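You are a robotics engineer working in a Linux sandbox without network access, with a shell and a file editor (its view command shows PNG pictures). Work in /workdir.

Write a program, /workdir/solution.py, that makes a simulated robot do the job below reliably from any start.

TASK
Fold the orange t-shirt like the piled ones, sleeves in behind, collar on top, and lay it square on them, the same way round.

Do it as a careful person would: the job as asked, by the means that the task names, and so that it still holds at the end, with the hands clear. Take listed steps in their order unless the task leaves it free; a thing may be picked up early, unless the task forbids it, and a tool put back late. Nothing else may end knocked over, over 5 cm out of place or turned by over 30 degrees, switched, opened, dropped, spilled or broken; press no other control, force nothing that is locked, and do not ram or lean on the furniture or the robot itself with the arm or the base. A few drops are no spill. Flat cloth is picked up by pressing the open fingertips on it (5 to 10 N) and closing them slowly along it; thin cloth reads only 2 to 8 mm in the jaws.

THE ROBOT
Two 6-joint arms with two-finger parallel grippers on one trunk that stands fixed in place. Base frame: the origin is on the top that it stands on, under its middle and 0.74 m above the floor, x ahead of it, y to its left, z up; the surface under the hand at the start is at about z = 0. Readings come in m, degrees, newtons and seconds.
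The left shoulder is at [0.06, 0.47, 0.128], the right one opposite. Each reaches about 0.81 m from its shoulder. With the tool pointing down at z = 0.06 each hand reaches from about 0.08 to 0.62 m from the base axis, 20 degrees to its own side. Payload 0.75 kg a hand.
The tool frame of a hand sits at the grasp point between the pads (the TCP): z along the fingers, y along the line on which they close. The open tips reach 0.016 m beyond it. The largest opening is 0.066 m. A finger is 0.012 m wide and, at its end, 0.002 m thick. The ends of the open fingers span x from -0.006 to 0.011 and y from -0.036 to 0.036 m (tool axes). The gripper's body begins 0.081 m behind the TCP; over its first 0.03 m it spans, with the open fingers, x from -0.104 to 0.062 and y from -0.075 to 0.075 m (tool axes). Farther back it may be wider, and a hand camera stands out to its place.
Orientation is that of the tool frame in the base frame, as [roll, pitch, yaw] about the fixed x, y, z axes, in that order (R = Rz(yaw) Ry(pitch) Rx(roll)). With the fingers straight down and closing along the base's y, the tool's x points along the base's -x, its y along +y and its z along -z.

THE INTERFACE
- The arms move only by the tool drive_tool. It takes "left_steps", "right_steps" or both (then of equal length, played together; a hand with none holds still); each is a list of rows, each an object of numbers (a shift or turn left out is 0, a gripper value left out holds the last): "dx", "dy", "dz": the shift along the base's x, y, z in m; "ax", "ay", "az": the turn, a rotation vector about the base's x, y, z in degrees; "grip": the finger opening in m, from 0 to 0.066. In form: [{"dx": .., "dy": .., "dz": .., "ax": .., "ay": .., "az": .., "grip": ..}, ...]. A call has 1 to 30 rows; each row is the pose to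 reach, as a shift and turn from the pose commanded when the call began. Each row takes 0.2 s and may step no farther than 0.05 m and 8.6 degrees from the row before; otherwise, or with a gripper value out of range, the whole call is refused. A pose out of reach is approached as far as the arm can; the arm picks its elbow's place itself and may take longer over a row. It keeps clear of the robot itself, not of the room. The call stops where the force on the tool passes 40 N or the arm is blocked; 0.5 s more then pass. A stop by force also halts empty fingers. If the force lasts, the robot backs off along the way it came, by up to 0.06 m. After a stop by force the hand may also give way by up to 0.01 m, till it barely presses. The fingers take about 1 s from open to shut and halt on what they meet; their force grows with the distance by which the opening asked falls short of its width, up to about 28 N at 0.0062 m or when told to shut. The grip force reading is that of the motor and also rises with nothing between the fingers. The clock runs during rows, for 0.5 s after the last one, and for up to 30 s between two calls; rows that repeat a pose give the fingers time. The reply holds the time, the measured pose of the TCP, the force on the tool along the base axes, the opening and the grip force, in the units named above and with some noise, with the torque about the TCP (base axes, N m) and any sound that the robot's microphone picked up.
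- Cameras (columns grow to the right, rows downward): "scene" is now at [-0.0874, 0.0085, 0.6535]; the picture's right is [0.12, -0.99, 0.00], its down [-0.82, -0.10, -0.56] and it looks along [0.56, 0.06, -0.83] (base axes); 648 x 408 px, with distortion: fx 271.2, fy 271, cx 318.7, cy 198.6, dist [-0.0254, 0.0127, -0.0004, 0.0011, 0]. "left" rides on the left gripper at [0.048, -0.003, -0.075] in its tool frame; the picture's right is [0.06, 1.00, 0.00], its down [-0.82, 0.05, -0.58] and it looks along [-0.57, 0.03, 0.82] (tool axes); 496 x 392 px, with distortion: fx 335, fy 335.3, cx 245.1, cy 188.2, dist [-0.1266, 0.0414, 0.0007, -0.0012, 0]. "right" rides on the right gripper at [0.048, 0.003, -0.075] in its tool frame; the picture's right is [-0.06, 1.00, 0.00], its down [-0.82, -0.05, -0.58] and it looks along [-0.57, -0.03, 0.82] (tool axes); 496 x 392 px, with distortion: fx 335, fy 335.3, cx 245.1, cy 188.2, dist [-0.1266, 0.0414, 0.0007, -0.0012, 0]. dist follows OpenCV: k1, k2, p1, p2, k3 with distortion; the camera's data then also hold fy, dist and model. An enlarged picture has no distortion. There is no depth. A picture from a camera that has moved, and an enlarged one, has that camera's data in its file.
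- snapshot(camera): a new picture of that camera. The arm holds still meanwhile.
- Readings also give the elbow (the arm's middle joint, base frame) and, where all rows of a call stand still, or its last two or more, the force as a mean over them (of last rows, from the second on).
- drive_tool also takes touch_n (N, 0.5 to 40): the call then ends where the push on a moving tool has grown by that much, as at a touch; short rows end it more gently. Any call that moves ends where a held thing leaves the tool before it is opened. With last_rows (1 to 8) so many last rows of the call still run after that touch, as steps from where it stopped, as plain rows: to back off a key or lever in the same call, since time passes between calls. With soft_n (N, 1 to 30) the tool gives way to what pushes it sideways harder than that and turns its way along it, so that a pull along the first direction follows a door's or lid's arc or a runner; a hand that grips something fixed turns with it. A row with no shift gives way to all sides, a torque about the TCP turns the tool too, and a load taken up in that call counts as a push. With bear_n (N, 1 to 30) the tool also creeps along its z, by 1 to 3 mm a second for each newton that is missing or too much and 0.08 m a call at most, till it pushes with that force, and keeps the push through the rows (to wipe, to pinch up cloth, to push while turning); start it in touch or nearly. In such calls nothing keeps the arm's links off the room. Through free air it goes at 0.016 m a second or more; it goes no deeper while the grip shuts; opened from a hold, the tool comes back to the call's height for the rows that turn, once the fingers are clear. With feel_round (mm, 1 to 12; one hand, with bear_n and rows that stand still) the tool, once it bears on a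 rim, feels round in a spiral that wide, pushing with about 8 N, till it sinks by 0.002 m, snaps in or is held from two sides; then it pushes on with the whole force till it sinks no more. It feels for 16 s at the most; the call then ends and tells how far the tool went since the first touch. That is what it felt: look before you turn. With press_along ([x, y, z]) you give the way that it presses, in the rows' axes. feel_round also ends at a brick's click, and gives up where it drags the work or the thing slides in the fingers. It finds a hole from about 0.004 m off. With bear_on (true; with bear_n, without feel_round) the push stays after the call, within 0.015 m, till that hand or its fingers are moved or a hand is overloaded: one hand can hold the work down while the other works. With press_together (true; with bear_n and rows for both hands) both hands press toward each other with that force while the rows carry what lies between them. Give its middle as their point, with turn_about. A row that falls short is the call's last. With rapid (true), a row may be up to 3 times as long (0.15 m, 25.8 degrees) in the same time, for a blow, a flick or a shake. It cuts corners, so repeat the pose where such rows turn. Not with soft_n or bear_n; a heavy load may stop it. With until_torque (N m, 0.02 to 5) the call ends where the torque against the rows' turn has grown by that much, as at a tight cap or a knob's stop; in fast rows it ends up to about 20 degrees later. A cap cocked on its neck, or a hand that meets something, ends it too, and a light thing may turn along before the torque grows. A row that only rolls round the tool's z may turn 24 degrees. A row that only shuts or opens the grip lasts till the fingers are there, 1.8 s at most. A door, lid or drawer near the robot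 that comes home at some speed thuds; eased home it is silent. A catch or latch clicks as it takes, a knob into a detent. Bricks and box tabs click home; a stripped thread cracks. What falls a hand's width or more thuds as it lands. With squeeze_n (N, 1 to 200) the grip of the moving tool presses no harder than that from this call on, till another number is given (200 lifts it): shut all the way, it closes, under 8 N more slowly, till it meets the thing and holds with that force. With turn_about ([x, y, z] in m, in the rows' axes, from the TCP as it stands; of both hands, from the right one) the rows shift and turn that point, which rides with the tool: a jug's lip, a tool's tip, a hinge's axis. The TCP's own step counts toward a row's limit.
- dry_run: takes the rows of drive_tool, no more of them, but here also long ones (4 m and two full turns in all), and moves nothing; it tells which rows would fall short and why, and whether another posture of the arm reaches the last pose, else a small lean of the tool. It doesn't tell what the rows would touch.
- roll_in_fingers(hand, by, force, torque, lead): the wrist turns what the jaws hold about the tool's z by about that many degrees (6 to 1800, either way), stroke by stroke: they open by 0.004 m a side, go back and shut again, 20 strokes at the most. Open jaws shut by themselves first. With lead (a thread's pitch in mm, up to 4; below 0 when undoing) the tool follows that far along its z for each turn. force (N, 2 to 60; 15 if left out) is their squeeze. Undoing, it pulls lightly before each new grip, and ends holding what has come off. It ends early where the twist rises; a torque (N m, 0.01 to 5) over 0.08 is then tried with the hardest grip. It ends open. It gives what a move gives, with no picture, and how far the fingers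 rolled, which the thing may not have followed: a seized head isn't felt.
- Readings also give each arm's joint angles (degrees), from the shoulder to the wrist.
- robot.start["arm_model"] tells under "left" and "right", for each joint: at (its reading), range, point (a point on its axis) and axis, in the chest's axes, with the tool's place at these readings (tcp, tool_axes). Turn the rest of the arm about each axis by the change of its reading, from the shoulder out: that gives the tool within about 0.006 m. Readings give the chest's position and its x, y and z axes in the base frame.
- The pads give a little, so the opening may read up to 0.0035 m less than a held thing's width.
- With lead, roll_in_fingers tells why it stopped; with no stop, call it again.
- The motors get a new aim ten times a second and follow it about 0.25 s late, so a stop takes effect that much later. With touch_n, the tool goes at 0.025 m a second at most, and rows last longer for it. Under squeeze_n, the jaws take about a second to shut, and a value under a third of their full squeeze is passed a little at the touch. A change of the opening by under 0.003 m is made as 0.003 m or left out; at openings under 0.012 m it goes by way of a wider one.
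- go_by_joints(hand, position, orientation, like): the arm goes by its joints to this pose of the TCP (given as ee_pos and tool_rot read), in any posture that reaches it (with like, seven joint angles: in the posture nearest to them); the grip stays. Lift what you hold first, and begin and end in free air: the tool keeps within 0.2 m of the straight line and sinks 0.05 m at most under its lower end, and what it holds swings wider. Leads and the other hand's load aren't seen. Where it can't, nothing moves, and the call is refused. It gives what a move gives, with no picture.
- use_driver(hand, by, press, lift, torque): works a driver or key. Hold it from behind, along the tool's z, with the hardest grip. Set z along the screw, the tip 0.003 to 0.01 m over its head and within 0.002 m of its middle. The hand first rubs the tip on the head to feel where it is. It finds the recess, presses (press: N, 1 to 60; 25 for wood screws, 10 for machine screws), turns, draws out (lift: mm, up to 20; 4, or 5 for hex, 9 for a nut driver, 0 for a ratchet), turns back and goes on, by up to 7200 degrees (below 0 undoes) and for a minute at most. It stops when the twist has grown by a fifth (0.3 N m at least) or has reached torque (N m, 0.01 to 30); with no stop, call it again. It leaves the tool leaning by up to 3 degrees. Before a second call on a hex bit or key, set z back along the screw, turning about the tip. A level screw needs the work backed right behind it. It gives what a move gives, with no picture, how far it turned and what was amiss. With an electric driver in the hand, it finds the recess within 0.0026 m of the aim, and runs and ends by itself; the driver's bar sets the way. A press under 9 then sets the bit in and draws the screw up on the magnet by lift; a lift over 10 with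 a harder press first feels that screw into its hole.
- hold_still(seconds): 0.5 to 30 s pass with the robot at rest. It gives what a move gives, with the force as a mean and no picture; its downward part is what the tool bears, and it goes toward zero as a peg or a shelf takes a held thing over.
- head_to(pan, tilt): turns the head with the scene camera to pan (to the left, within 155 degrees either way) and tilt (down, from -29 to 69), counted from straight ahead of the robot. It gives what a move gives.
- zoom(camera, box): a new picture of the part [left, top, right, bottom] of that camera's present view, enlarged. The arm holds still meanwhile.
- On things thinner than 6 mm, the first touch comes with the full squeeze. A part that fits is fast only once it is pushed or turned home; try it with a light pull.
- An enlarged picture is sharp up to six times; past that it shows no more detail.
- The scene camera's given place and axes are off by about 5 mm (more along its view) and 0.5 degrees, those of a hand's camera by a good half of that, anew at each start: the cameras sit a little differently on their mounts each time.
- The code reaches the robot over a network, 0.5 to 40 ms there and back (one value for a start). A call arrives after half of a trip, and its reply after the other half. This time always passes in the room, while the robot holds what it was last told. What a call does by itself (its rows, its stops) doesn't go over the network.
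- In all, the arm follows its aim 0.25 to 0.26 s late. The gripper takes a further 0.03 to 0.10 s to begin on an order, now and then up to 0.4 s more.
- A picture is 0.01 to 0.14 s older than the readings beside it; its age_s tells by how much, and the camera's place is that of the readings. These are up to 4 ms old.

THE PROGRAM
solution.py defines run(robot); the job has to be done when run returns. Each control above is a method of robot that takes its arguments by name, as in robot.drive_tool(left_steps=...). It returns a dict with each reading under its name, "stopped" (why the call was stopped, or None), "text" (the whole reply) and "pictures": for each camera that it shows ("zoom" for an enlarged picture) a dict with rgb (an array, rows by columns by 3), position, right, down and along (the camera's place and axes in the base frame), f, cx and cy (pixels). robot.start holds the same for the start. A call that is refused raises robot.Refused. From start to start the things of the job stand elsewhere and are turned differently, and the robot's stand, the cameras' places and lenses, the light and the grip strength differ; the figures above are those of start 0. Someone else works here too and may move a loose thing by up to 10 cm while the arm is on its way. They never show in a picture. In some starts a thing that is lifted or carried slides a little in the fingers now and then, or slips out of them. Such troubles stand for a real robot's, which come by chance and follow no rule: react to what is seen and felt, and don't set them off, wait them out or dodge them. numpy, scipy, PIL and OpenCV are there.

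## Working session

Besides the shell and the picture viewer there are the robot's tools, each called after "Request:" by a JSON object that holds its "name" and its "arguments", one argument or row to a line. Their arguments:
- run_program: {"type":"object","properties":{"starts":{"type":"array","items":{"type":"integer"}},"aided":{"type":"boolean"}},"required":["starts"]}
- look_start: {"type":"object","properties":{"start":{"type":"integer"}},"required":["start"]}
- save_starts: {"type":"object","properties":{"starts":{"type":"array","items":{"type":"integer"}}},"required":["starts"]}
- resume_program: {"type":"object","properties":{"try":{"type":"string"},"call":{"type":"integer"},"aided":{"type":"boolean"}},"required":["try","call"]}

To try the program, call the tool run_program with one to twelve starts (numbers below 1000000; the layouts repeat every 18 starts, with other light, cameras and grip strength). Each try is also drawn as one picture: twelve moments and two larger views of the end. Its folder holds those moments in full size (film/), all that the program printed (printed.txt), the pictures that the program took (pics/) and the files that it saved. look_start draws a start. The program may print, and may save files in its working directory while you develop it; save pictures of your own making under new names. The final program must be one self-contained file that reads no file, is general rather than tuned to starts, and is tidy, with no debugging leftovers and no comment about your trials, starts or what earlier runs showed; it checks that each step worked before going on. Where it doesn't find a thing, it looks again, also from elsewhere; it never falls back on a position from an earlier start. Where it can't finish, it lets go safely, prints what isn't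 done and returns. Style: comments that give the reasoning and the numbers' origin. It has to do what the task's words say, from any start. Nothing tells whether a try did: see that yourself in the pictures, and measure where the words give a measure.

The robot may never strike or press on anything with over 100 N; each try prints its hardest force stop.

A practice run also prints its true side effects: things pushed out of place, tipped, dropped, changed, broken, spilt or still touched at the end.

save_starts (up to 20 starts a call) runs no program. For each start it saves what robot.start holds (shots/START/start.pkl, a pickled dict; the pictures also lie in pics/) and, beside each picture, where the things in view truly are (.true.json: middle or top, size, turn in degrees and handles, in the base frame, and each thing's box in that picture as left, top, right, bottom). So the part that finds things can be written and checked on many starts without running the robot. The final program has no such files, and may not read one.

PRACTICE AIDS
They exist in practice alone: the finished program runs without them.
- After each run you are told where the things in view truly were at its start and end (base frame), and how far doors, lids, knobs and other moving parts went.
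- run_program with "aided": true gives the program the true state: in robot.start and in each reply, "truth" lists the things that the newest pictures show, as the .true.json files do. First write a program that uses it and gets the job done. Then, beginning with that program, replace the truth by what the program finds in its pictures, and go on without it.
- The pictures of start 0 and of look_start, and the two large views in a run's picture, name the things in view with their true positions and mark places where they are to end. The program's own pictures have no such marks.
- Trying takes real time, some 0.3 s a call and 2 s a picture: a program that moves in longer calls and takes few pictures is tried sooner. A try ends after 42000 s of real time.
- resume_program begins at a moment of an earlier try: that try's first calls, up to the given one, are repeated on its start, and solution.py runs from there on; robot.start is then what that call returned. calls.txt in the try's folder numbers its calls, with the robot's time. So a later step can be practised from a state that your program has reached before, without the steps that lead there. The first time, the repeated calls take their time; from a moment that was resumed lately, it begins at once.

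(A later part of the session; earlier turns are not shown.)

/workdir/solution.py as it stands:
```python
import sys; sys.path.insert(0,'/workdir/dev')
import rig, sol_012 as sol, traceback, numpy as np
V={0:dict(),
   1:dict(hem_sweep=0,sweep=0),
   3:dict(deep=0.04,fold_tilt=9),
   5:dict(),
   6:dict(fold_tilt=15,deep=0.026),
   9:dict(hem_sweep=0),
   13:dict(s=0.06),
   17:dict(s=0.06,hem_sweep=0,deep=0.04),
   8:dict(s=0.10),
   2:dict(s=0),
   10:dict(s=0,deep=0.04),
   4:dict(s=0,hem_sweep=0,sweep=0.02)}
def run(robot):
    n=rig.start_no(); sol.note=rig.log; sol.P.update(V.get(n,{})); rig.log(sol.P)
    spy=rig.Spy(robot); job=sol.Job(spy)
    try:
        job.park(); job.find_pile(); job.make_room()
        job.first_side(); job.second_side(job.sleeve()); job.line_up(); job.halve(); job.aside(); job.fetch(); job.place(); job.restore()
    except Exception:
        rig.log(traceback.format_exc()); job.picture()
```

View /workdir/view/s.png

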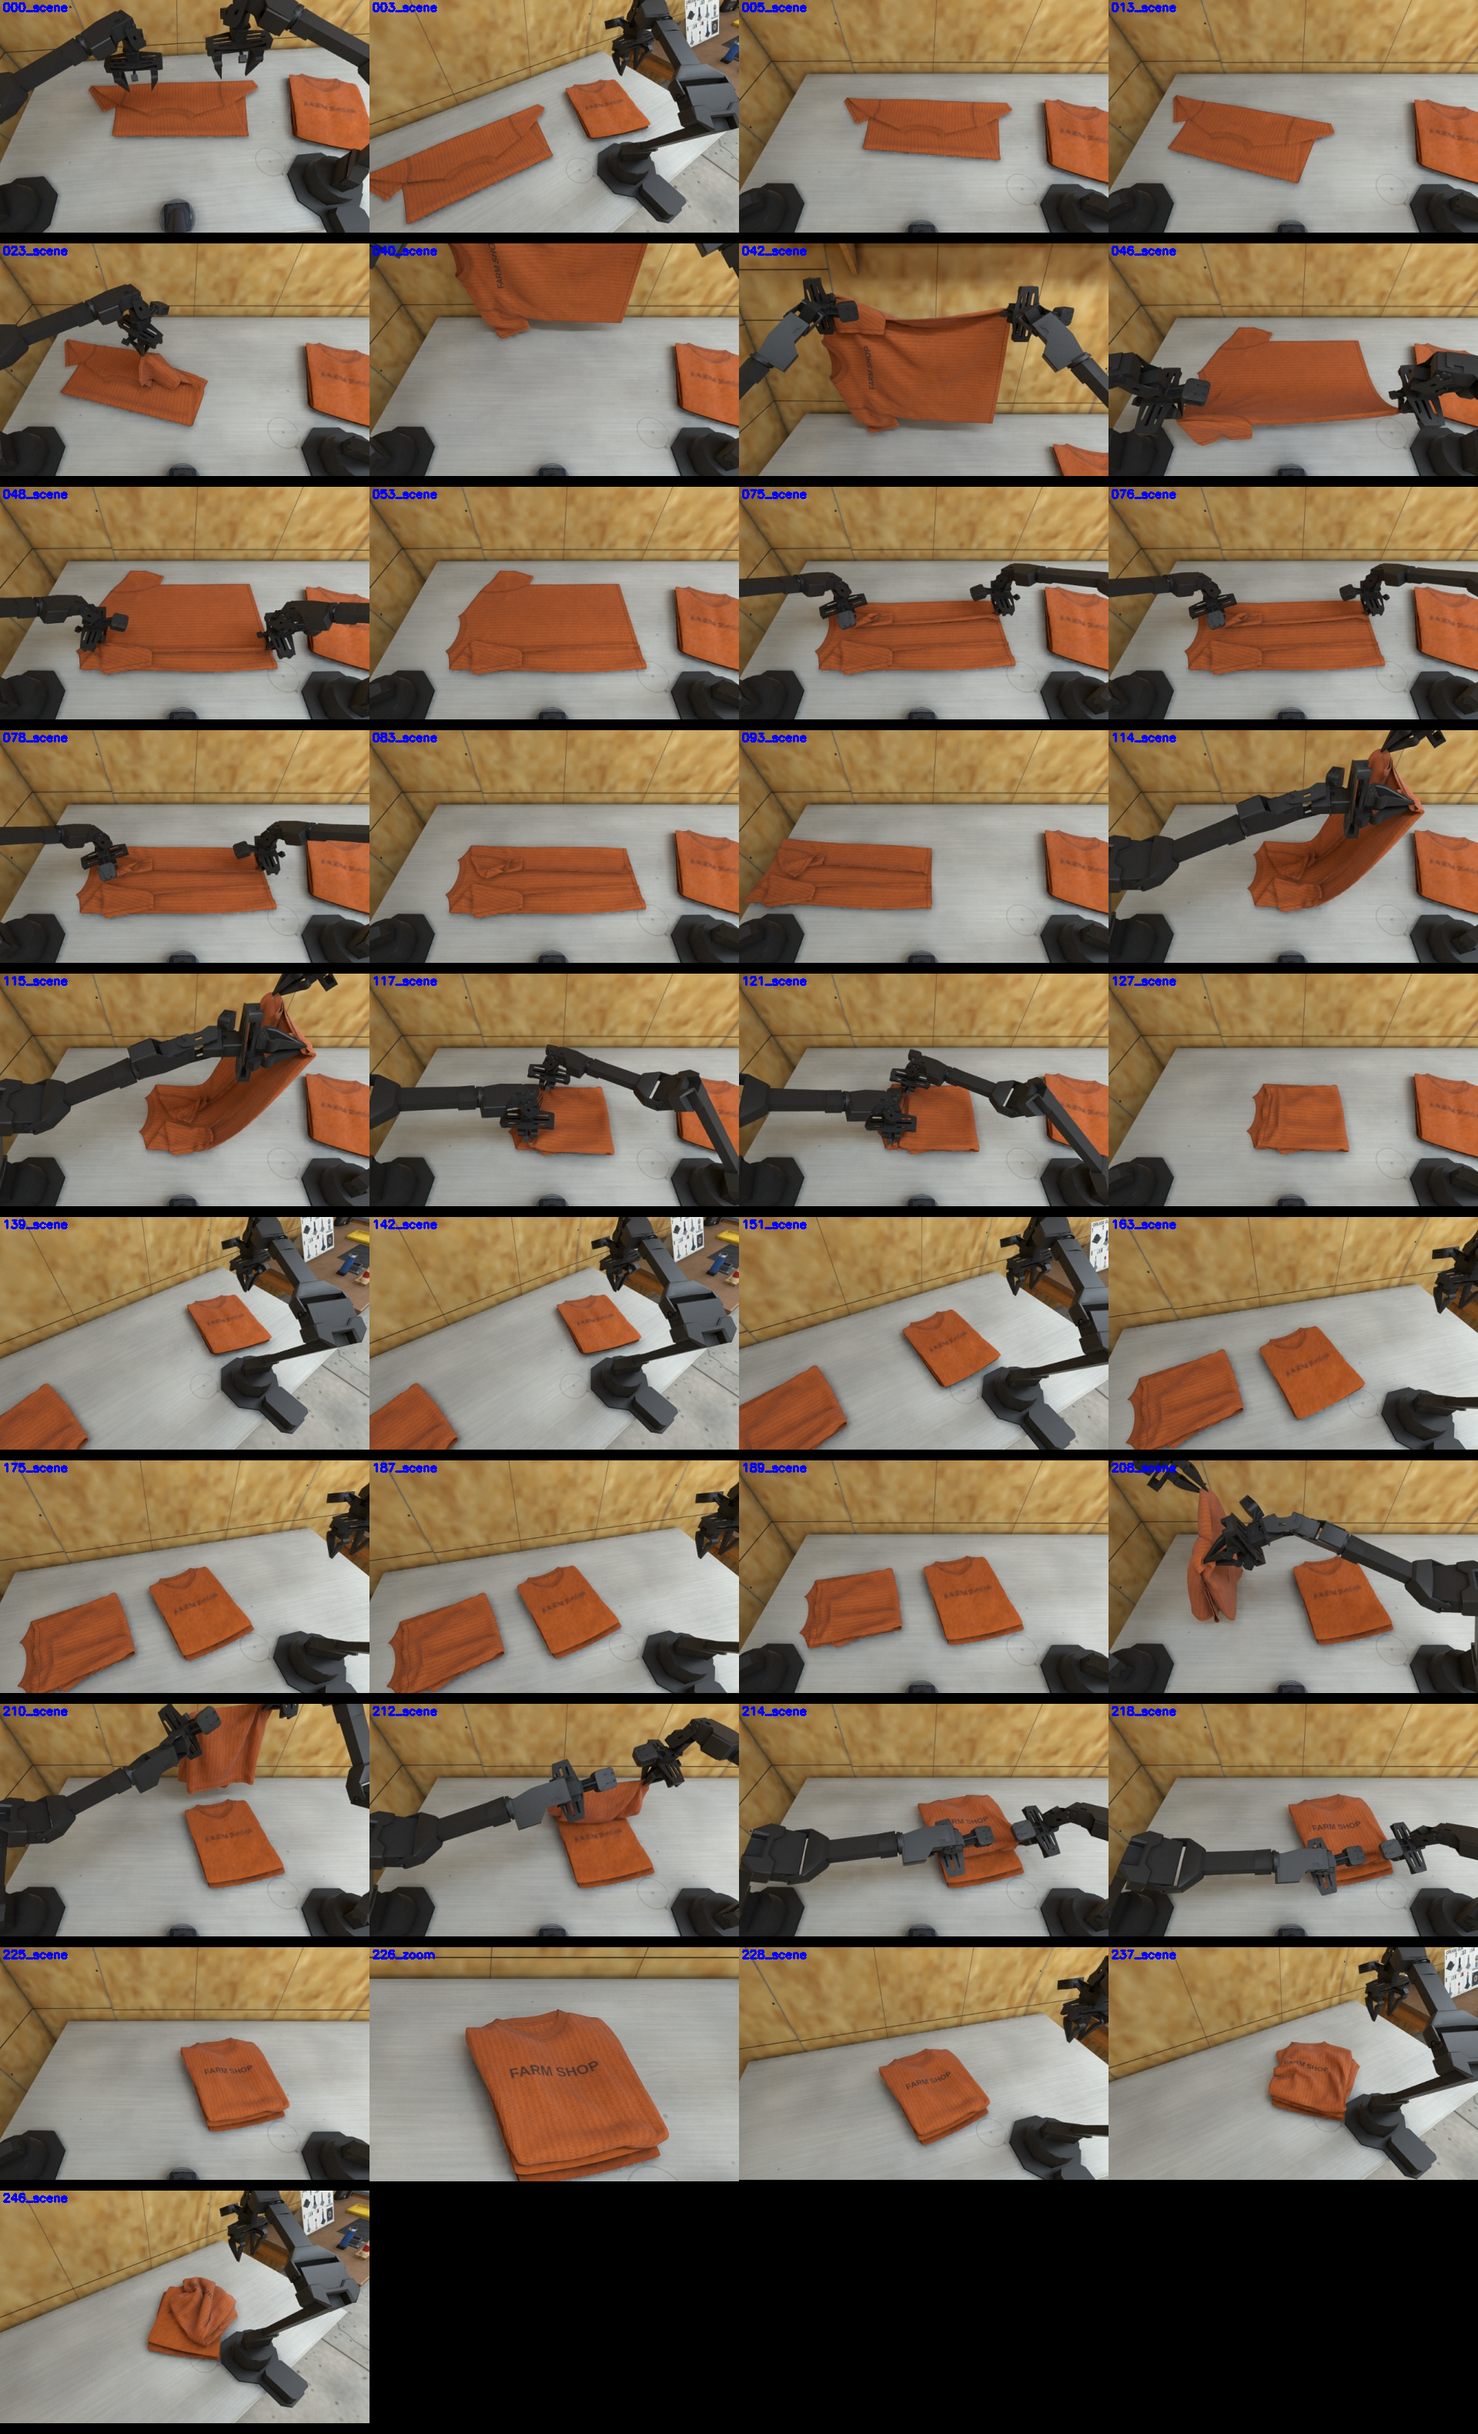

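```bash
cd /workdir; ls runs | tr '\n' ' '; echo; for n in 001 002 003 004 005 006 007 008 009 011; do d=$(ls -d runs/${n}_* 2>/dev/null | head -1); [ -n "$d" ] && { echo "=== $d"; grep -n -i -E 'pile|drag|shove|push' $d/solution.py | head -14 | cut -c1-200; }; done
```

```text
002_start1 003_start0 004_start0 005_start1 005_start14 005_start17 005_start6 005_start9 006_start1 006_start13 006_start14 006_start3 006_start6 006_start8 007_start0 007_start1 007_start13 007_start17 007_start3 007_start6 007_start8 007_start9 008_start0 008_start1 008_start13 008_start17 008_start2 008_start3 008_start6 008_start8 008_start9 009_start0 009_start1 009_start13 009_start17 009_start2 009_start3 009_start6 009_start8 009_start9 010_start0 010_start1 010_start10 010_start11 010_start17 010_start2 010_start3 010_start4 010_start6 010_start7 010_start8 010_start9 011_start0 011_start1 011_start17 011_start4 011_start6 011_start9 012_start0 012_start1 012_start10 012_start13 012_start17 012_start2 012_start3 012_start4 012_start5 012_start6 012_start8 012_start9 
=== runs/002_start1
=== runs/003_start0
=== runs/004_start0
=== runs/005_start1
62:        b.move('drag',left=[(q+[0,0.02,0.015],None),(q+[-0.05,0.2,0.015],None)])
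=== runs/006_start1
5:    drag,lay={1:('one','P'),3:('two','P'),8:('two','Q'),13:('one','Q'),14:('pinch','F'),6:('two','Q2')}[n]
9:    if drag=='pinch':
12:        q=b.pos('left'); b.move('drag',left=[(q+[0,0.02,0.015],None),(q+goal-m['SR']+0.015*Z,None)])
16:        if drag=='two': pts={'left':T((0.39,0.17)),'right':T((0.27,-0.17))}; da=0-a
19:        w=0.05 if drag=='one' else 0.02
23:        b.move('drag',**{h:[(G(pts[h],f)+b.pos(h)-pts[h],down(a-19+f*da)) for f in (0.5,1)] for h in hs},bear_n=3,speed=0.15)
=== runs/007_start0
16:        t=spy.truth['folded work t-shirt']; rig.log(t); job.pile=sol.Frame(t['centre'],t['yaw']+90)
=== runs/008_start0
11:def piles(spy):
13:def push_test(job,spy):
14:    arms,pile=job.arms,job.pile; spy.head_to(pan=-45,tilt=42)
15:    p=lambda y,z,x=0:{'right':arms.pose('right',at(pile.world((x,y)),z),pile.angle-90)}
18:        arms.follow([p(y,0.01)],speed=0.05,touch_n=15); rig.log(arms.last['right_wrist_force']); piles(spy)
20:    job.bear(['right'],5); piles(spy)
21:    arms.follow([{'right':(arms.pos('right')+[0,-0.06,0],None)}],speed=0.1,bear_n=5,press_along=[0,0,-1]); rig.log(arms.last['right_wrist_force']); piles(spy)
23:def drag_test(job,spy):
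24:    arms,pile=job.arms,job.pile
28:    p=lambda x,y,z:{'right':arms.pose('right',at(pile.world((x,y)),z),pile.angle)}
31:    piles(spy); job.release(['right'])
32:    arms.follow([p(0,0.02,0.1),p(0,0.02,0.055)],grip=0.03); job.bear(['right'],3); piles(spy)
33:    arms.follow([{'right':(arms.pos('right')+[0.04,-0.05,0],None)}],speed=0.1,bear_n=3,press_along=[0,0,-1]); piles(spy)
34:    arms.follow([arms.shifted(['right'],0.1*UP)]); piles(spy)
=== runs/009_start0
15:        job.park(); job.find_pile()
17:            job.fetch(); job.find_pile(); job.shove(job.home); job.find_pile(); return
=== runs/011_start0
7:    job.park(); job.find_pile(); loose=job.loose_shirt()grep: runs/002_start1/solution.py: No such file or directory
```

```bash
cd /workdir; sed -n 1,70p runs/008_start0/solution.py; for d in runs/008_*; do if grep -q -E 'drag_test|push_test' $d/log.txt; then echo == $d; grep -A1 -E 'drag_test|push_test' $d/log.txt | cut -c1-220; fi; done
```

```text
import sys; sys.path.insert(0,'/workdir/dev')
import rig, sol, traceback, numpy as np
from sol import *
V={1:dict(s=0.08),
   3:dict(s=0.05,apex=0.38,back=0.1,far_u=0.25),
   8:dict(s=0.065,far_u=0.34,apex=0.26,back=0.2),
   2:dict(s=0.095,pinch_n=2.5),
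   9:dict(mirror=True,s=0.08),
   13:dict(mirror=True,s=0.05,apex=0.38,back=0.1,far_u=0.25),
   17:dict(mirror=True,s=0.095,far_u=0.34,apex=0.26,back=0.2,pinch_n=2.5)}
def piles(spy):
    r=spy.snapshot(camera='scene'); rig.log('TRUTH',[(t['centre'],t['yaw']) for t in r['truth'] if 'folded' in t['name']])
def push_test(job,spy):
    arms,pile=job.arms,job.pile; spy.head_to(pan=-45,tilt=42)
    p=lambda y,z,x=0:{'right':arms.pose('right',at(pile.world((x,y)),z),pile.angle-90)}
    arms.follow([p(-0.19,0.1),p(-0.19,0.01)],grip=0.06)
    for y in (-0.14,-0.12,-0.08):
        arms.follow([p(y,0.01)],speed=0.05,touch_n=15); rig.log(arms.last['right_wrist_force']); piles(spy)
    arms.follow([p(-0.2,0.02),p(-0.2,0.1),p(0.05,0.1),p(0.05,0.05)],grip=0.04)
    job.bear(['right'],5); piles(spy)
    arms.follow([{'right':(arms.pos('right')+[0,-0.06,0],None)}],speed=0.1,bear_n=5,press_along=[0,0,-1]); rig.log(arms.last['right_wrist_force']); piles(spy)
    arms.follow([arms.shifted(['right'],0.1*UP)])
def drag_test(job,spy):
    arms,pile=job.arms,job.pile
    loose=job.loose_shirt(); c=loose.world((-0.14,-0.073)); out=loose.angle-135
    job.grasp({'right':Grip(c-0.008*unit(out),unit(out),deep=0.034)},{'right':out+90})
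    spy.head_to(pan=-35,tilt=45)
    p=lambda x,y,z:{'right':arms.pose('right',at(pile.world((x,y)),z),pile.angle)}
    for q in [(-0.05,0.2,0.06),(0,0.08,0.056),(0,-0.03,0.053),(0,-0.14,0.053)]:
        job.carry([p(*q)],0.12); rig.log(arms.last['right_wrist_force'])
    piles(spy); job.release(['right'])
    arms.follow([p(0,0.02,0.1),p(0,0.02,0.055)],grip=0.03); job.bear(['right'],3); piles(spy)
    arms.follow([{'right':(arms.pos('right')+[0.04,-0.05,0],None)}],speed=0.1,bear_n=3,press_along=[0,0,-1]); piles(spy)
    arms.follow([arms.shifted(['right'],0.1*UP)]); piles(spy)
def run(robot):
    n=rig.start_no(); sol.note=rig.log; sol.P.update(V.get(n,{})); rig.log(sol.P)
    spy=rig.Spy(robot); job=sol.Job(spy)
    try:
        job.park(); spy.head_to(pan=-45,tilt=42); job.picture()
        t=spy.truth['folded work t-shirt']; rig.log(t); job.pile=sol.Frame(t['centre'],t['yaw']+90)
        spy.head_to(pan=-5,tilt=50)
        if n==0: return push_test(job,spy)
        if n==6: return drag_test(job,spy)
        job.first_side(); job.second_side(); job.halve()
        if not P['mirror']: job.flip()
        job.transfer(); piles(spy); spy.zoom(camera='scene',box=[230,70,490,260])
    except Exception:
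        rig.log(traceback.format_exc()); job.picture()
== runs/008_start0
  6 push_test              t=11.2 (32s) R [ 353 -780   31] Fz 0.8 w 59.9/0 
  7 push_test              t=13.8 (41s) R [ 352 -734   16] Fz -0.1 w 59.9/0 
[2.5, -3.8, -0.1]
--
  9 push_test              t=15.5 (51s) R [ 361 -710   25] Fz -0.3 w 59.9/0 
[2.4, -3.0, -0.3]
--
 11 push_test              t=17.7 (63s) R [ 369 -671   31] Fz 0.7 w 59.9/0 
[2.5, -4.4, 0.7]
--
 13 push_test              t=21.1 (75s) R [ 392 -535   72] Fz 1.6 w 40.0/0 
 14 push_test.bear         t=22.7 (79s) R [ 391 -535   61] Fz 1.0 w 40.0/0 
 15 push_test.bear         t=23.8 (83s) R [ 391 -535   56] Fz 0.4 w 40.0/0 
 16 push_test.bear         t=24.9 (89s) R [ 392 -535   54] Fz 5.2 w 40.0/0 
 17   [scene]
--
 18 push_test              t=26.1 (97s) R [ 391 -587   52] Fz 5.5 w 40.0/0 
[-2.4, 4.4, 5.5]
--
 20 push_test              t=27.3 (105s) R [ 391 -593  140] Fz -1.3 w 40.0/0 
== runs/008_start6
  6 drag_test.grasp        t=9.1 (26s) R [ 148 -109   62] Fz 0.9 w 52.1/0 
  7   [right]
--
  8 drag_test.grasp        t=10.1 (46s) R [ 142 -130   37] Fz 0.5 w 52.1/0 
  9 drag_test.grasp        t=10.9 (83s) R [ 143 -129   30] Fz 1.2 w 52.1/0 
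 10 grasp.bear             t=12.2 (151s) R [ 144 -128   24] Fz 1.7 w 52.1/0 
--
 12 drag_test.grasp        t=14.7 (270s) R [ 147 -128   19] Fz 7.9 w 3.4/33 
 13   [right]
 15 drag_test.carry        t=19.7 (512s) R [ 370 -368   73] Fz -0.2 w 3.4/33 
 16   [scene]
--
 17 drag_test.carry        t=21.5 (610s) R [ 437 -481   70] Fz -0.4 w 3.4/33 
 18   [scene]
--
 19 drag_test.carry        t=23.1 (702s) R [ 446 -592   69] Fz 0.2 w 3.4/33 
 20   [scene]
--
 21 drag_test.carry        t=24.6 (786s) R [ 452 -703   68] Fz -0.5 w 3.4/33 
 22   [scene]
--
 24 drag_test.release      t=25.9 (853s) R [ 452 -706   68] Fz 0.0 w 35.3/0 
 25 drag_test.release      t=26.8 (885s) R [ 452 -707  126] Fz -1.7 w 35.3/0 
 26 drag_test              t=28.7 (890s) R [ 444 -546   89] Fz 0.2 w 30.4/0 
 27 drag_test.bear         t=30.3 (896s) R [ 444 -546   82] Fz 1.9 w 30.4/0 
 28   [scene]
--
 29 drag_test              t=31.7 (953s) R [ 480 -593   70] Fz -0.1 w 30.4/0 
 30   [scene]
--
 31 drag_test              t=32.9 (1006s) R [ 484 -596  159] Fz -1.4 w 30.4/0 
 32   [scene]
```

```bash
cd /workdir; for d in runs/009_* runs/012_*; do if grep -q '  shove' $d/log.txt; then echo == $d; grep -E '^pile|  shove|shove  ' $d/log.txt | grep -v park | cut -c1-170; fi; done
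```

```text
== runs/009_start0
pile Frame([ 0.385 -0.595], -8.9) 1.0 [([0.38, -0.591, 0.029], -9.0), ([0.394, -0.602, 0.009], -11.0)]
pile Frame([ 0.384 -0.595], -9.0) 1.0 [([0.38, -0.591, 0.029], -9.0), ([0.394, -0.602, 0.009], -11.0)]
  shove Frame([ 0.384 -0.595], -9.0) Frame([ 0.365 -0.21 ], 3.0) [0. 1.] 0.039787817860164776
  8 fetch.shove            t=12.8 (33s) R [ 398 -786   25] Fz 0.9 w 66.1/0 
 11 fetch.shove            t=20.4 (241s) R [ 412 -367   24] Fz 1.5 w 66.1/0 
 12 fetch.shove            t=21.7 (305s) R [ 413 -399  135] Fz -2.2 w 66.1/0 
pile Frame([0.414 0.034], -28.6) 0.09171597633136094 []
  shove Frame([0.414 0.034], -28.6) Frame([ 0.384 -0.595], -9.0) [-0. -1.] 0.06834131984544765
 17 shove                  t=31.6 (332s) R [399  77 160] Fz 0.1 w 66.1/0 
 22 shove                  t=37.3 (346s) R [402  93 129] Fz 0.2 w 66.1/0 
 23 shove                  t=40.0 (354s) R [ 396 -107  104] Fz -0.3 w 66.1/0 
 24 shove                  t=42.8 (407s) R [ 344 -390  150] Fz -1.4 w 66.1/0 
pile Frame([ 0.352 -0.267], 14.7) 1.0 [([0.347, -0.267, 0.029], 15.0), ([0.361, -0.262, 0.009], 12.0)]
== runs/009_start1
pile Frame([ 0.39  -0.645], 18.5) 1.0 [([0.381, -0.633, 0.029], 19.0), ([0.396, -0.637, 0.009], 16.0)]
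pile Frame([ 0.389 -0.644], 18.6) 1.0 [([0.381, -0.633, 0.029], 19.0), ([0.396, -0.637, 0.009], 16.0)]
  shove Frame([ 0.389 -0.644], 18.6) Frame([ 0.365 -0.21 ], 20.0) [0. 1.] -0.040470918390967114
109 fetch.shove            t=149.1 (3650s) R [ 407 -829   18] Fz -0.3 w 65.6/0 
111 fetch.shove            t=153.5 (3662s) R [ 410 -687   31] Fz 0.4 w 65.3/0 stopped in row 12 (right hand): the force on the tool passed its limit at 47 N (the readings
112 fetch.shove            t=154.7 (3668s) R [ 422 -649   42] Fz 4.0 w 65.3/0 stopped in row 4 (right hand): the force on the tool passed its limit at 40 N (the readings 
pile Frame([ 0.386 -0.51 ], 41.8) 0.7118155619596542 [([0.38, -0.495, 0.029], 43.0), ([0.384, -0.522, 0.009], 32.0)]
pile Frame([ 0.371 -0.432], -62.3) 0.2651646447140381 [([0.38, -0.495, 0.029], 43.0), ([0.384, -0.522, 0.009], 32.0)]
  shove Frame([ 0.371 -0.432], -62.3) Frame([ 0.389 -0.644], 18.6) [-0. -1.] 0.14100000000000001
146 restore.shove          t=194.4 (4423s) R [ 452 -241  141] Fz -1.5 w 66.0/0 
149 restore.shove          t=197.7 (4439s) R [ 453 -240  134] Fz 0.7 w 66.0/0 
150 restore.shove          t=200.1 (4495s) R [ 245 -465   60] Fz 19.7 w 66.0/0 
pile Frame([ 0.371 -0.431], -62.2) 0.2690972222222222 [([0.38, -0.495, 0.029], 43.0), ([0.384, -0.522, 0.009], 32.0)]
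== runs/009_start13
pile Frame([ 0.371 -0.637], 5.8) 1.0 [([0.369, -0.636, 0.029], 6.0), ([0.386, -0.636, 0.009], 3.0)]
pile Frame([ 0.371 -0.637], 5.9) 1.0 [([0.369, -0.636, 0.029], 6.0), ([0.386, -0.636, 0.009], 3.0)]
  shove Frame([ 0.371 -0.637], 5.9) Frame([ 0.365 -0.21 ], 17.9) [0. 1.] -0.00673487313499071
 95 fetch.shove            t=135.7 (3347s) R [ 383 -821   26] Fz -0.3 w 66.0/0 
 97 fetch.shove            t=143.1 (3377s) R [ 400 -365   22] Fz 0.2 w 66.0/0 
 98 fetch.shove            t=144.4 (3381s) R [ 420 -392  137] Fz -0.7 w 66.0/0 
pile Frame([ 0.345 -0.222], 25.5) 1.0 []
pile Frame([ 0.36  -0.216], -72.9) 0.7030812324929971 []
  shove Frame([ 0.36  -0.216], -72.9) Frame([ 0.371 -0.637], 5.9) [-0. -1.] 0.14100000000000001
133 restore.shove          t=189.8 (4196s) R [ 435 -134  166] Fz -1.7 w 65.6/0 
135 restore.shove          t=192.1 (4203s) R [ 437 -131  159] Fz 1.3 w 65.6/0 
136 restore.shove          t=193.6 (4208s) R [ 445 -224  147] Fz 0.2 w 65.6/0 
137 restore.shove          t=195.9 (4283s) R [ 226 -451   53] Fz -0.8 w 65.6/0 
pile Frame([ 0.36  -0.214], -73.5) 0.7050561797752809 [([0.344, -0.225, 0.029], 26.0)]
== runs/009_start17
pile Frame([ 0.343 -0.626], -18.6) 1.0 [([0.344, -0.62, 0.029], -18.0), ([0.355, -0.623, 0.009], -21.0)]
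pile Frame([ 0.343 -0.626], -18.7) 1.0 [([0.344, -0.62, 0.029], -18.0), ([0.355, -0.623, 0.009], -21.0)]
  shove Frame([ 0.343 -0.626], -18.7) Frame([ 0.365 -0.21 ], 3.0) [0. 1.] 0.05330051179678213
108 fetch.shove            t=137.3 (3168s) R [ 327 -817   31] Fz 0.1 w 65.7/0 
110 fetch.shove            t=144.7 (3366s) R [ 424 -372   22] Fz 2.3 w 65.4/0 
111 fetch.shove            t=146.1 (3408s) R [ 428 -388  136] Fz -1.4 w 65.7/0 
pile Frame([ 0.391 -0.223], 6.8) 0.8559782608695652 [([0.389, -0.222, 0.029], 8.0), ([0.403, -0.215, 0.009], 5.0)]
== runs/009_start2
pile Frame([ 0.435 -0.572], 1.7) 1.0 [([0.439, -0.581, 0.029], 2.0), ([0.456, -0.587, 0.009], -1.0)]
pile Frame([ 0.435 -0.572], 1.8) 1.0 [([0.439, -0.581, 0.029], 2.0), ([0.456, -0.587, 0.009], -1.0)]
  shove Frame([ 0.435 -0.572], 1.8) Frame([ 0.365 -0.21 ], 13.8) [0. 1.] 0.033709423884973194
111 fetch.shove            t=154.3 (4113s) R [ 474 -755   26] Fz 0.5 w 65.9/0 
113 fetch.shove            t=160.7 (4146s) R [ 435 -362   18] Fz 2.5 w 65.9/0 
114 fetch.shove            t=162.0 (4152s) R [ 440 -381  138] Fz -0.5 w 65.9/0 
pile Frame([ 0.39  -0.209], 11.9) 1.0 []
pile Frame([ 0.398 -0.195], -29.7) 0.2576419213973799 []
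  shove Frame([ 0.398 -0.195], -29.7) Frame([ 0.435 -0.572], 1.8) [-0. -1.] 0.1212856939653936
150 restore.shove          t=207.2 (4956s) R [376  11  23] Fz 0.4 w 65.6/0 
155 restore.shove          t=210.7 (5032s) R [376  12  22] Fz 0.0 w 65.6/0 
156 restore.shove          t=214.1 (5111s) R [ 306 -380  144] Fz -1.4 w 65.6/0 
pile Frame([ 0.384 -0.524], 11.2) 0.5538847117794486 [([0.394, -0.52, 0.029], 24.0), ([0.405, -0.51, 0.009], 22.0)]
== runs/009_start6
pile Frame([ 0.439 -0.557], 3.3) 1.0 [([0.442, -0.564, 0.029], 4.0), ([0.458, -0.567, 0.009], 1.0)]
pile Frame([ 0.438 -0.557], 3.3) 1.0 [([0.442, -0.564, 0.029], 4.0), ([0.458, -0.567, 0.009], 1.0)]
  shove Frame([ 0.438 -0.557], 3.3) Frame([ 0.365 -0.21 ], 15.3) [0. 1.] 0.03351560440173884
105 fetch.shove            t=152.1 (3767s) R [ 482 -742   26] Fz 0.1 w 65.7/0 
108 fetch.shove            t=159.8 (3792s) R [ 438 -358   25] Fz 2.0 w 65.7/0 
109 fetch.shove            t=161.1 (3795s) R [ 446 -379  138] Fz -1.0 w 65.7/0 
pile Frame([ 0.371 -0.213], 17.6) 1.0 []
pile Frame([ 0.379 -0.208], 13.3) 0.633177570093458 []
  shove Frame([ 0.379 -0.208], 13.3) Frame([ 0.438 -0.557], 3.3) [-0. -1.] -0.01876591972596539
146 restore.shove          t=208.3 (4824s) R [350 -30  23] Fz 0.0 w 65.7/0 
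148 restore.shove          t=214.9 (5001s) R [ 447 -393   16] Fz 0.1 w 65.7/0 
149 restore.shove          t=216.2 (5029s) R [ 447 -372  138] Fz -1.4 w 65.7/0 
pile Frame([ 0.439 -0.548], -1.6) 0.5970149253731343 [([0.432, -0.557, 0.029], 5.0), ([0.449, -0.555, 0.009], 2.0)]
== runs/012_start10
pile Frame([ 0.447 -0.593], -5.2) 1.0 [([0.432, -0.585, 0.029], -4.0), ([0.448, -0.599, 0.009], -7.0)]
pile Frame([ 0.447 -0.593], -5.1) 1.0 [([0.432, -0.585, 0.029], -4.0), ([0.448, -0.599, 0.009], -7.0)]
pile Frame([ 0.447 -0.592], -5.1) 1.0 [([0.432, -0.585, 0.029], -4.0), ([0.448, -0.599, 0.009], -7.0)]
  shove Frame([ 0.447 -0.592], -5.1) Frame([ 0.416 -0.357], 5.9) [0. 1.] 0.055632561604285626
145 move_pile.shove        t=190.2 (3768s) R [ 482 -781   25] Fz 1.5 w 65.6/0 
148 move_pile.shove        t=196.9 (3787s) R [ 486 -515   16] Fz 5.2 w 65.6/0 
149 move_pile.shove        t=198.2 (3792s) R [ 493 -530  135] Fz -0.9 w 65.6/0 
pile Frame([ 0.415 -0.375], 11.2) 1.0 [([0.398, -0.372, 0.029], 12.0), ([0.414, -0.368, 0.009], 10.0)]
  shove Frame([ 0.415 -0.375], 11.2) Frame([ 0.39  -0.165], 15.0) [0. 1.] -0.002539023420870011
154 move_pile.shove        t=208.4 (3815s) R [ 447 -556   33] Fz 0.9 w 65.6/0 
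159 move_pile.shove        t=217.4 (3843s) R [ 429 -324   16] Fz 4.2 w 65.6/0 
160 move_pile.shove        t=218.9 (3849s) R [ 434 -340  131] Fz -2.4 w 65.6/0 
pile Frame([ 0.391 -0.178], 13.6) 1.0 []
pile Frame([ 0.422 -0.199], 15.9) 0.8083832335329342 []
  shove Frame([ 0.422 -0.199], 15.9) Frame([ 0.436 -0.416], 4.3) [-0. -1.] -0.059122339353124886
206 move_pile.shove        t=269.9 (4576s) R [425  -6  34] Fz 9.1 w 65.9/0 
208 move_pile.shove        t=275.5 (4852s) R [ 495 -255   22] Fz 2.5 w 63.2/0 
209 move_pile.shove        t=276.8 (4909s) R [ 476 -236  129] Fz -0.6 w 65.6/0 
pile Frame([ 0.436 -0.416], 4.3) 0.574585635359116 [([0.387, -0.404, 0.029], -32.0), ([0.394, -0.407, 0.009], -34.0)]
  shove Frame([ 0.436 -0.416], 4.3) Frame([ 0.447 -0.593], -5.1) [-0. -1.] -0.031533024140486955
214 move_pile.shove        t=286.3 (4954s) R [ 455 -231   28] Fz 1.0 w 65.6/0 
217 move_pile.shove        t=291.9 (5226s) R [ 502 -428   26] Fz 9.0 w 63.7/0 
218 move_pile.shove        t=293.3 (5269s) R [ 483 -422  123] Fz -1.6 w 65.6/0 
pile Frame([ 0.447 -0.593], -5.1) 0.4553314121037464 [([0.342, -0.567, 0.029], -76.0), ([0.352, -0.552, 0.009], -69.0)]
== runs/012_start13
pile Frame([ 0.371 -0.637], 5.9) 1.0 [([0.369, -0.636, 0.029], 6.0), ([0.386, -0.636, 0.009], 3.0)]
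pile Frame([ 0.371 -0.637], 5.9) 1.0 [([0.369, -0.636, 0.029], 6.0), ([0.386, -0.636, 0.009], 3.0)]
pile Frame([ 0.371 -0.637], 5.8) 1.0 [([0.369, -0.636, 0.029], 6.0), ([0.386, -0.636, 0.009], 3.0)]
  shove Frame([ 0.371 -0.637], 5.8) Frame([ 0.381 -0.377], 10.9) [0. 1.] -0.012636231271118676
126 move_pile.shove        t=169.5 (3624s) R [ 378 -819   27] Fz 0.8 w 65.6/0 
128 move_pile.shove        t=175.0 (3641s) R [ 396 -538   19] Fz 4.7 w 65.6/0 
129 move_pile.shove        t=176.3 (3645s) R [ 404 -558  136] Fz -1.2 w 65.6/0 
pile Frame([ 0.368 -0.388], 16.2) 1.0 [([0.367, -0.39, 0.029], 16.0), ([0.381, -0.394, 0.009], 15.0)]
  shove Frame([ 0.368 -0.388], 16.2) Frame([ 0.39  -0.165], 15.0) [0. 1.] -0.0621548500526048
134 move_pile.shove        t=186.7 (3663s) R [ 356 -580   31] Fz 0.9 w 65.6/0 
138 move_pile.shove        t=194.3 (3681s) R [ 366 -337   19] Fz 4.7 w 66.0/1 
139 move_pile.shove        t=195.7 (3684s) R [ 380 -356  137] Fz -1.5 w 65.6/0 
pile Frame([ 0.347 -0.177], 19.0) 1.0 []
  shove Frame([ 0.347 -0.177], 19.0) Frame([ 0.39  -0.165], 15.0) [1. 0.] -0.07681496925312899
144 move_pile.shove        t=205.0 (3703s) R [ 110 -179   31] Fz 0.6 w 65.6/0 
149 move_pile.shove        t=211.2 (3715s) R [ 122 -173   15] Fz 4.3 w 66.0/1 stopped in row 4 (right hand): the force on the tool passed its limit at 40 N (the readings 
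150 move_pile.shove        t=212.7 (3719s) R [ 143 -151  138] Fz -1.4 w 65.6/0 
pile Frame([ 0.352 -0.175], 18.4) 1.0 []
  shove Frame([ 0.352 -0.175], 18.4) Frame([ 0.39  -0.165], 15.0) [1. 0.] -0.07328304855973145
155 move_pile.shove        t=221.2 (3735s) R [ 117 -180   29] Fz 0.6 w 65.6/0 
160 move_pile.shove        t=227.4 (3746s) R [ 129 -170   15] Fz 3.2 w 66.0/1 stopped in row 4 (right hand): the force on the tool passed its limit at 40 N (the readings 
161 move_pile.shove        t=228.7 (3749s) R [ 142 -157  138] Fz -2.2 w 65.6/0 
pile Frame([ 0.352 -0.175], 18.4) 1.0 []
  shove Frame([ 0.352 -0.175], 18.4) Frame([ 0.39  -0.165], 15.0) [1. 0.] -0.07298339520437848
166 move_pile.shove        t=237.3 (3769s) R [ 116 -178   29] Fz 1.0 w 65.6/0 
169 move_pile.shove        t=241.2 (3776s) R [ 126 -171   16] Fz 4.8 w 66.0/0 stopped in row 4 (right hand): the force on the tool passed its limit at 40 N (the readings 
170 move_pile.shove        t=242.5 (3779s) R [ 145 -157  138] Fz -1.6 w 65.6/0 
== runs/012_start17
pile Frame([ 0.343 -0.626], -18.6) 1.0 [([0.344, -0.62, 0.029], -18.0), ([0.355, -0.623, 0.009], -21.0)]
pile Frame([ 0.343 -0.626], -18.6) 1.0 [([0.344, -0.62, 0.029], -18.0), ([0.355, -0.623, 0.009], -21.0)]
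pile Frame([ 0.343 -0.626], -18.6) 1.0 [([0.344, -0.62, 0.029], -18.0), ([0.355, -0.623, 0.009], -21.0)]
  shove Frame([ 0.343 -0.626], -18.6) Frame([ 0.369 -0.372], -2.9) [0. 1.] 0.06135744850198359
125 move_pile.shove        t=167.2 (3725s) R [ 343 -820   30] Fz 0.7 w 66.1/0 
127 move_pile.shove        t=172.7 (3741s) R [ 422 -541   20] Fz 4.7 w 65.7/0 
128 move_pile.shove        t=174.0 (3744s) R [ 422 -550  136] Fz -1.5 w 66.1/0 
pile Frame([ 0.363 -0.387], 3.2) 1.0 [([0.361, -0.384, 0.029], 4.0), ([0.377, -0.384, 0.009], 2.0)]
  shove Frame([ 0.363 -0.387], 3.2) Frame([ 0.39  -0.165], 10.0) [0. 1.] -0.011670590382400106
133 move_pile.shove        t=183.9 (3764s) R [ 358 -571   31] Fz 1.3 w 66.1/0 
138 move_pile.shove        t=192.7 (3790s) R [ 407 -329   20] Fz 2.4 w 65.7/0 
139 move_pile.shove        t=194.0 (3794s) R [ 409 -342  134] Fz -1.2 w 66.1/0 
pile Frame([ 0.342 -0.183], 13.2) 1.0 []
  shove Frame([ 0.342 -0.183], 13.2) Frame([ 0.39  -0.165], 10.0) [1. 0.] -0.02025988318481051
144 move_pile.shove        t=203.1 (3816s) R [ 114 -217   32] Fz 0.2 w 66.1/0 
149 move_pile.shove        t=209.2 (3830s) R [ 123 -210   23] Fz 6.2 w 65.4/0 stopped in row 4 (right hand): the force on the tool passed its limit at 40 N (the readings 
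150 move_pile.shove        t=210.7 (3836s) R [ 155 -187  139] Fz -0.3 w 66.1/0 
pile Frame([ 0.364 -0.175], 11.5) 0.9808306709265175 []
  shove Frame([ 0.364 -0.175], 11.5) Frame([ 0.39  -0.165], 10.0) [1. 0.] -0.0054282850594170725
155 move_pile.shove        t=219.0 (3855s) R [ 143 -219   25] Fz 1.9 w 66.1/0 
160 move_pile.shove        t=225.2 (3870s) R [ 156 -209   22] Fz 2.2 w 65.7/0 stopped in row 4 (right hand): the force on the tool passed its limit at 40 N (the readings 
161 move_pile.shove        t=226.6 (3872s) R [ 156 -207  139] Fz -0.8 w 66.1/0 
pile Frame([ 0.371 -0.173], 12.0) 0.9838709677419355 []
pile Frame([ 0.393 -0.196], 10.8) 0.817910447761194 []
  shove Frame([ 0.393 -0.196], 10.8) Frame([ 0.365 -0.432], -5.4) [-0. -1.] -0.07829001133551262
206 move_pile.shove        t=277.0 (5053s) R [421   6  39] Fz 11.8 w 65.7/0 
208 move_pile.shove        t=282.6 (5327s) R [ 479 -295   22] Fz 3.3 w 63.5/0 
209 move_pile.shove        t=284.1 (5383s) R [ 449 -255  126] Fz -0.8 w 66.1/0 
pile Frame([ 0.365 -0.432], -5.4) 0.6891495601173021 [([0.336, -0.401, 0.025], -47.0), ([0.331, -0.392, 0.009], -44.0)]
  shove Frame([ 0.365 -0.432], -5.4) Frame([ 0.343 -0.626], -18.6) [-0. -1.] -0.03940527744081371
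214 move_pile.shove        t=294.2 (5651s) R [ 427 -246   41] Fz 15.4 w 64.2/0 
216 move_pile.shove        t=299.7 (5863s) R [ 426 -489   58] Fz 6.9 w 65.7/0 
217 move_pile.shove        t=301.0 (5892s) R [ 437 -471  135] Fz -1.4 w 66.1/0 
pile Frame([ 0.343 -0.626], -18.6) 0.5609756097560976 [([0.333, -0.414, 0.028], -51.0), ([0.331, -0.399, 0.009], -46.0)]
== runs/012_start4
pile Frame([ 0.498 -0.543], -2.5) 1.0 [([0.485, -0.535, 0.029], -3.0), ([0.502, -0.548, 0.009], -6.0)]
pile Frame([ 0.499 -0.543], -2.5) 1.0 [([0.485, -0.535, 0.029], -3.0), ([0.502, -0.548, 0.009], -6.0)]
pile Frame([ 0.499 -0.543], -2.6) 1.0 [([0.485, -0.535, 0.029], -3.0), ([0.502, -0.548, 0.009], -6.0)]
  shove Frame([ 0.499 -0.543], -2.6) Frame([ 0.439 -0.335], 7.1) [0. 1.] 0.07275388547392214
135 move_pile.shove        t=174.9 (3934s) R [ 560 -727   22] Fz -0.1 w 65.9/0 
138 move_pile.shove        t=181.4 (3952s) R [ 531 -502   18] Fz 5.5 w 65.5/0 
139 move_pile.shove        t=182.7 (3957s) R [ 534 -491  132] Fz -1.2 w 65.9/0 
pile Frame([ 0.447 -0.35 ], 12.1) 1.0 [([0.434, -0.346, 0.029], 12.0), ([0.448, -0.342, 0.009], 9.0)]
  shove Frame([ 0.447 -0.35 ], 12.1) Frame([ 0.39  -0.165], 15.0) [0. 1.] 0.02104315091919419
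144 move_pile.shove        t=192.7 (3976s) R [ 501 -526   25] Fz 0.6 w 65.9/0 
147 move_pile.shove        t=198.2 (3990s) R [ 453 -318   19] Fz 4.4 w 65.9/0 
148 move_pile.shove        t=199.5 (3994s) R [ 455 -330  131] Fz -2.0 w 65.9/0 
pile Frame([ 0.391 -0.179], 17.6) 1.0 []
== runs/012_start5
pile Frame([ 0.368 -0.402], 5.3) 1.0 [([0.366, -0.402, 0.029], 5.0), ([0.383, -0.403, 0.009], 3.0)]
pile Frame([ 0.369 -0.403], 5.3) 1.0 [([0.366, -0.402, 0.029], 5.0), ([0.383, -0.403, 0.009], 3.0)]
pile Frame([ 0.369 -0.403], 5.3) 1.0 [([0.366, -0.402, 0.029], 5.0), ([0.383, -0.403, 0.009], 3.0)]
  shove Frame([ 0.369 -0.403], 5.3) Frame([ 0.369 -0.543], 5.3) [-0. -1.] -0.013331668942013292
 18 move_pile.shove        t=28.3 (440s) R [ 365 -226   28] Fz 0.6 w 65.9/0 
 20 move_pile.shove        t=32.8 (458s) R [ 366 -378   19] Fz 4.1 w 65.9/0 
 21 move_pile.shove        t=34.1 (463s) R [ 366 -364  136] Fz -1.2 w 65.9/0 
pile Frame([ 0.364 -0.532], 1.3) 0.9967213114754099 [([0.361, -0.53, 0.029], 1.0), ([0.381, -0.523, 0.009], 1.0)]
== runs/012_start9
pile Frame([ 0.401 -0.557], 9.8) 1.0 [([0.395, -0.56, 0.029], 10.0), ([0.411, -0.557, 0.009], 8.0)]
pile Frame([ 0.401 -0.557], 9.8) 1.0 [([0.395, -0.56, 0.029], 10.0), ([0.411, -0.557, 0.009], 8.0)]
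pile Frame([ 0.401 -0.557], 9.9) 1.0 [([0.395, -0.56, 0.029], 10.0), ([0.411, -0.557, 0.009], 8.0)]
  shove Frame([ 0.401 -0.557], 9.9) Frame([ 0.395 -0.341], 12.7) [0. 1.] -0.0150343548967109
140 move_pile.shove        t=165.9 (3434s) R [ 418 -742   28] Fz 1.3 w 66.0/0 
142 move_pile.shove        t=171.4 (3451s) R [ 413 -504   19] Fz 5.1 w 66.0/0 
143 move_pile.shove        t=172.8 (3455s) R [ 421 -520  138] Fz -1.5 w 66.0/0 
pile Frame([ 0.376 -0.351], 17.5) 1.0 [([0.37, -0.355, 0.029], 18.0), ([0.383, -0.36, 0.009], 16.0)]
  shove Frame([ 0.376 -0.351], 17.5) Frame([ 0.39  -0.165], 15.0) [0. 1.] -0.0671056063684377
148 move_pile.shove        t=183.2 (3474s) R [ 366 -548   32] Fz 1.0 w 66.0/0 
153 move_pile.shove        t=191.1 (3494s) R [ 365 -338   19] Fz 4.6 w 65.8/0 
154 move_pile.shove        t=192.5 (3498s) R [ 371 -358  138] Fz -1.7 w 66.0/0 
pile Frame([ 0.374 -0.173], 18.2) 1.0 []
pile Frame([ 0.396 -0.185], 14.9) 0.8222222222222222 []
  shove Frame([ 0.396 -0.185], 14.9) Frame([ 0.399 -0.39 ], 12.1) [-0. -1.] -0.04484871179978087
200 move_pile.shove        t=247.5 (4470s) R [385   0  26] Fz 2.7 w 65.5/0 
202 move_pile.shove        t=252.8 (4612s) R [ 407 -218   18] Fz 4.6 w 65.4/0 
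203 move_pile.shove        t=254.2 (4647s) R [ 409 -213  132] Fz -1.7 w 65.5/0 
pile Frame([ 0.398 -0.407], 9.4) 0.7808641975308642 [([0.371, -0.396, 0.029], 12.0), ([0.385, -0.396, 0.009], 11.0)]
  shove Frame([ 0.398 -0.407], 9.4) Frame([ 0.401 -0.557], 9.8) [-0. -1.] -0.020377939111452217
208 move_pile.shove        t=263.6 (4689s) R [ 387 -225   31] Fz 0.8 w 65.5/0 
212 move_pile.shove        t=270.5 (4984s) R [ 392 -388   19] Fz 3.4 w 65.5/0 
213 move_pile.shove        t=271.8 (5042s) R [ 389 -383  137] Fz -1.7 w 65.5/0 
pile Frame([ 0.406 -0.569], 10.5) 0.7235294117647059 [([0.379, -0.556, 0.029], 12.0), ([0.395, -0.543, 0.009], 12.0)]
```

```bash
cd /workdir; grep -E 'TRUTH|push_test' runs/008_start0/log.txt | cut -c1-200; echo; tail -16 runs/008_start6/log.txt | cut -c1-200; python - <<'E'
import json,glob
f=glob.glob('/workdir/shots/0/pics/*scene*.true.json')[0]; print(open(f).read()[:3000])
E
```

```text
  6 push_test              t=11.2 (32s) R [ 353 -780   31] Fz 0.8 w 59.9/0 
  7 push_test              t=13.8 (41s) R [ 352 -734   16] Fz -0.1 w 59.9/0 
TRUTH [([0.394, -0.592, 0.009], -101.0), ([0.38, -0.581, 0.029], -99.0)]
  9 push_test              t=15.5 (51s) R [ 361 -710   25] Fz -0.3 w 59.9/0 
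TRUTH [([0.397, -0.571, 0.009], -99.0), ([0.382, -0.558, 0.029], -97.0)]
 11 push_test              t=17.7 (63s) R [ 369 -671   31] Fz 0.7 w 59.9/0 
TRUTH [([0.402, -0.537, 0.009], -96.0), ([0.386, -0.523, 0.029], -93.0)]
 13 push_test              t=21.1 (75s) R [ 392 -535   72] Fz 1.6 w 40.0/0 
 14 push_test.bear         t=22.7 (79s) R [ 391 -535   61] Fz 1.0 w 40.0/0 
 15 push_test.bear         t=23.8 (83s) R [ 391 -535   56] Fz 0.4 w 40.0/0 
 16 push_test.bear         t=24.9 (89s) R [ 392 -535   54] Fz 5.2 w 40.0/0 
TRUTH [([0.386, -0.523, 0.028], -93.0), ([0.402, -0.536, 0.009], -96.0)]
 18 push_test              t=26.1 (97s) R [ 391 -587   52] Fz 5.5 w 40.0/0 
TRUTH [([0.384, -0.574, 0.028], -90.0), ([0.401, -0.583, 0.009], -93.0)]
 20 push_test              t=27.3 (105s) R [ 391 -593  140] Fz -1.3 w 40.0/0 

 22   [scene]
[-3.0, 2.8, -0.5]
 23   [scene]
TRUTH [([0.442, -0.568, 0.029], -87.0), ([0.458, -0.567, 0.009], -89.0)]
 24 drag_test.release      t=25.9 (853s) R [ 452 -706   68] Fz 0.0 w 35.3/0 
 25 drag_test.release      t=26.8 (885s) R [ 452 -707  126] Fz -1.7 w 35.3/0 
 26 drag_test              t=28.7 (890s) R [ 444 -546   89] Fz 0.2 w 30.4/0 
 27 drag_test.bear         t=30.3 (896s) R [ 444 -546   82] Fz 1.9 w 30.4/0 
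 28   [scene]
TRUTH [([0.442, -0.568, 0.029], -87.0), ([0.458, -0.567, 0.009], -89.0)]
 29 drag_test              t=31.7 (953s) R [ 480 -593   70] Fz -0.1 w 30.4/0 
 30   [scene]
TRUTH [([0.442, -0.568, 0.029], -87.0), ([0.458, -0.567, 0.009], -89.0)]
 31 drag_test              t=32.9 (1006s) R [ 484 -596  159] Fz -1.4 w 30.4/0 
 32   [scene]
TRUTH [([0.442, -0.568, 0.029], -87.0), ([0.458, -0.567, 0.009], -89.0)]
{"time_s": 0.0, "things": [{"name": "work t-shirt", "centre": [0.305, 0.002, 0.007], "corners": [[0.234, 0.274, 0.014], [0.075, -0.2, 0.01], [0.32, -0.353, 0.007], [0.504, 0.348, 0.002]], "top_z": 0.03, "own_corners": [[0.471, 0.162, 0.002], [0.259, -0.288, 0.002], [0.268, -0.342, 0.008], [0.506, 0.33, 0.018]], "lies_open": 0.46, "neck": [0.261, 0.04, 0.01], "box": [234, 147, 476, 306]}]}
```

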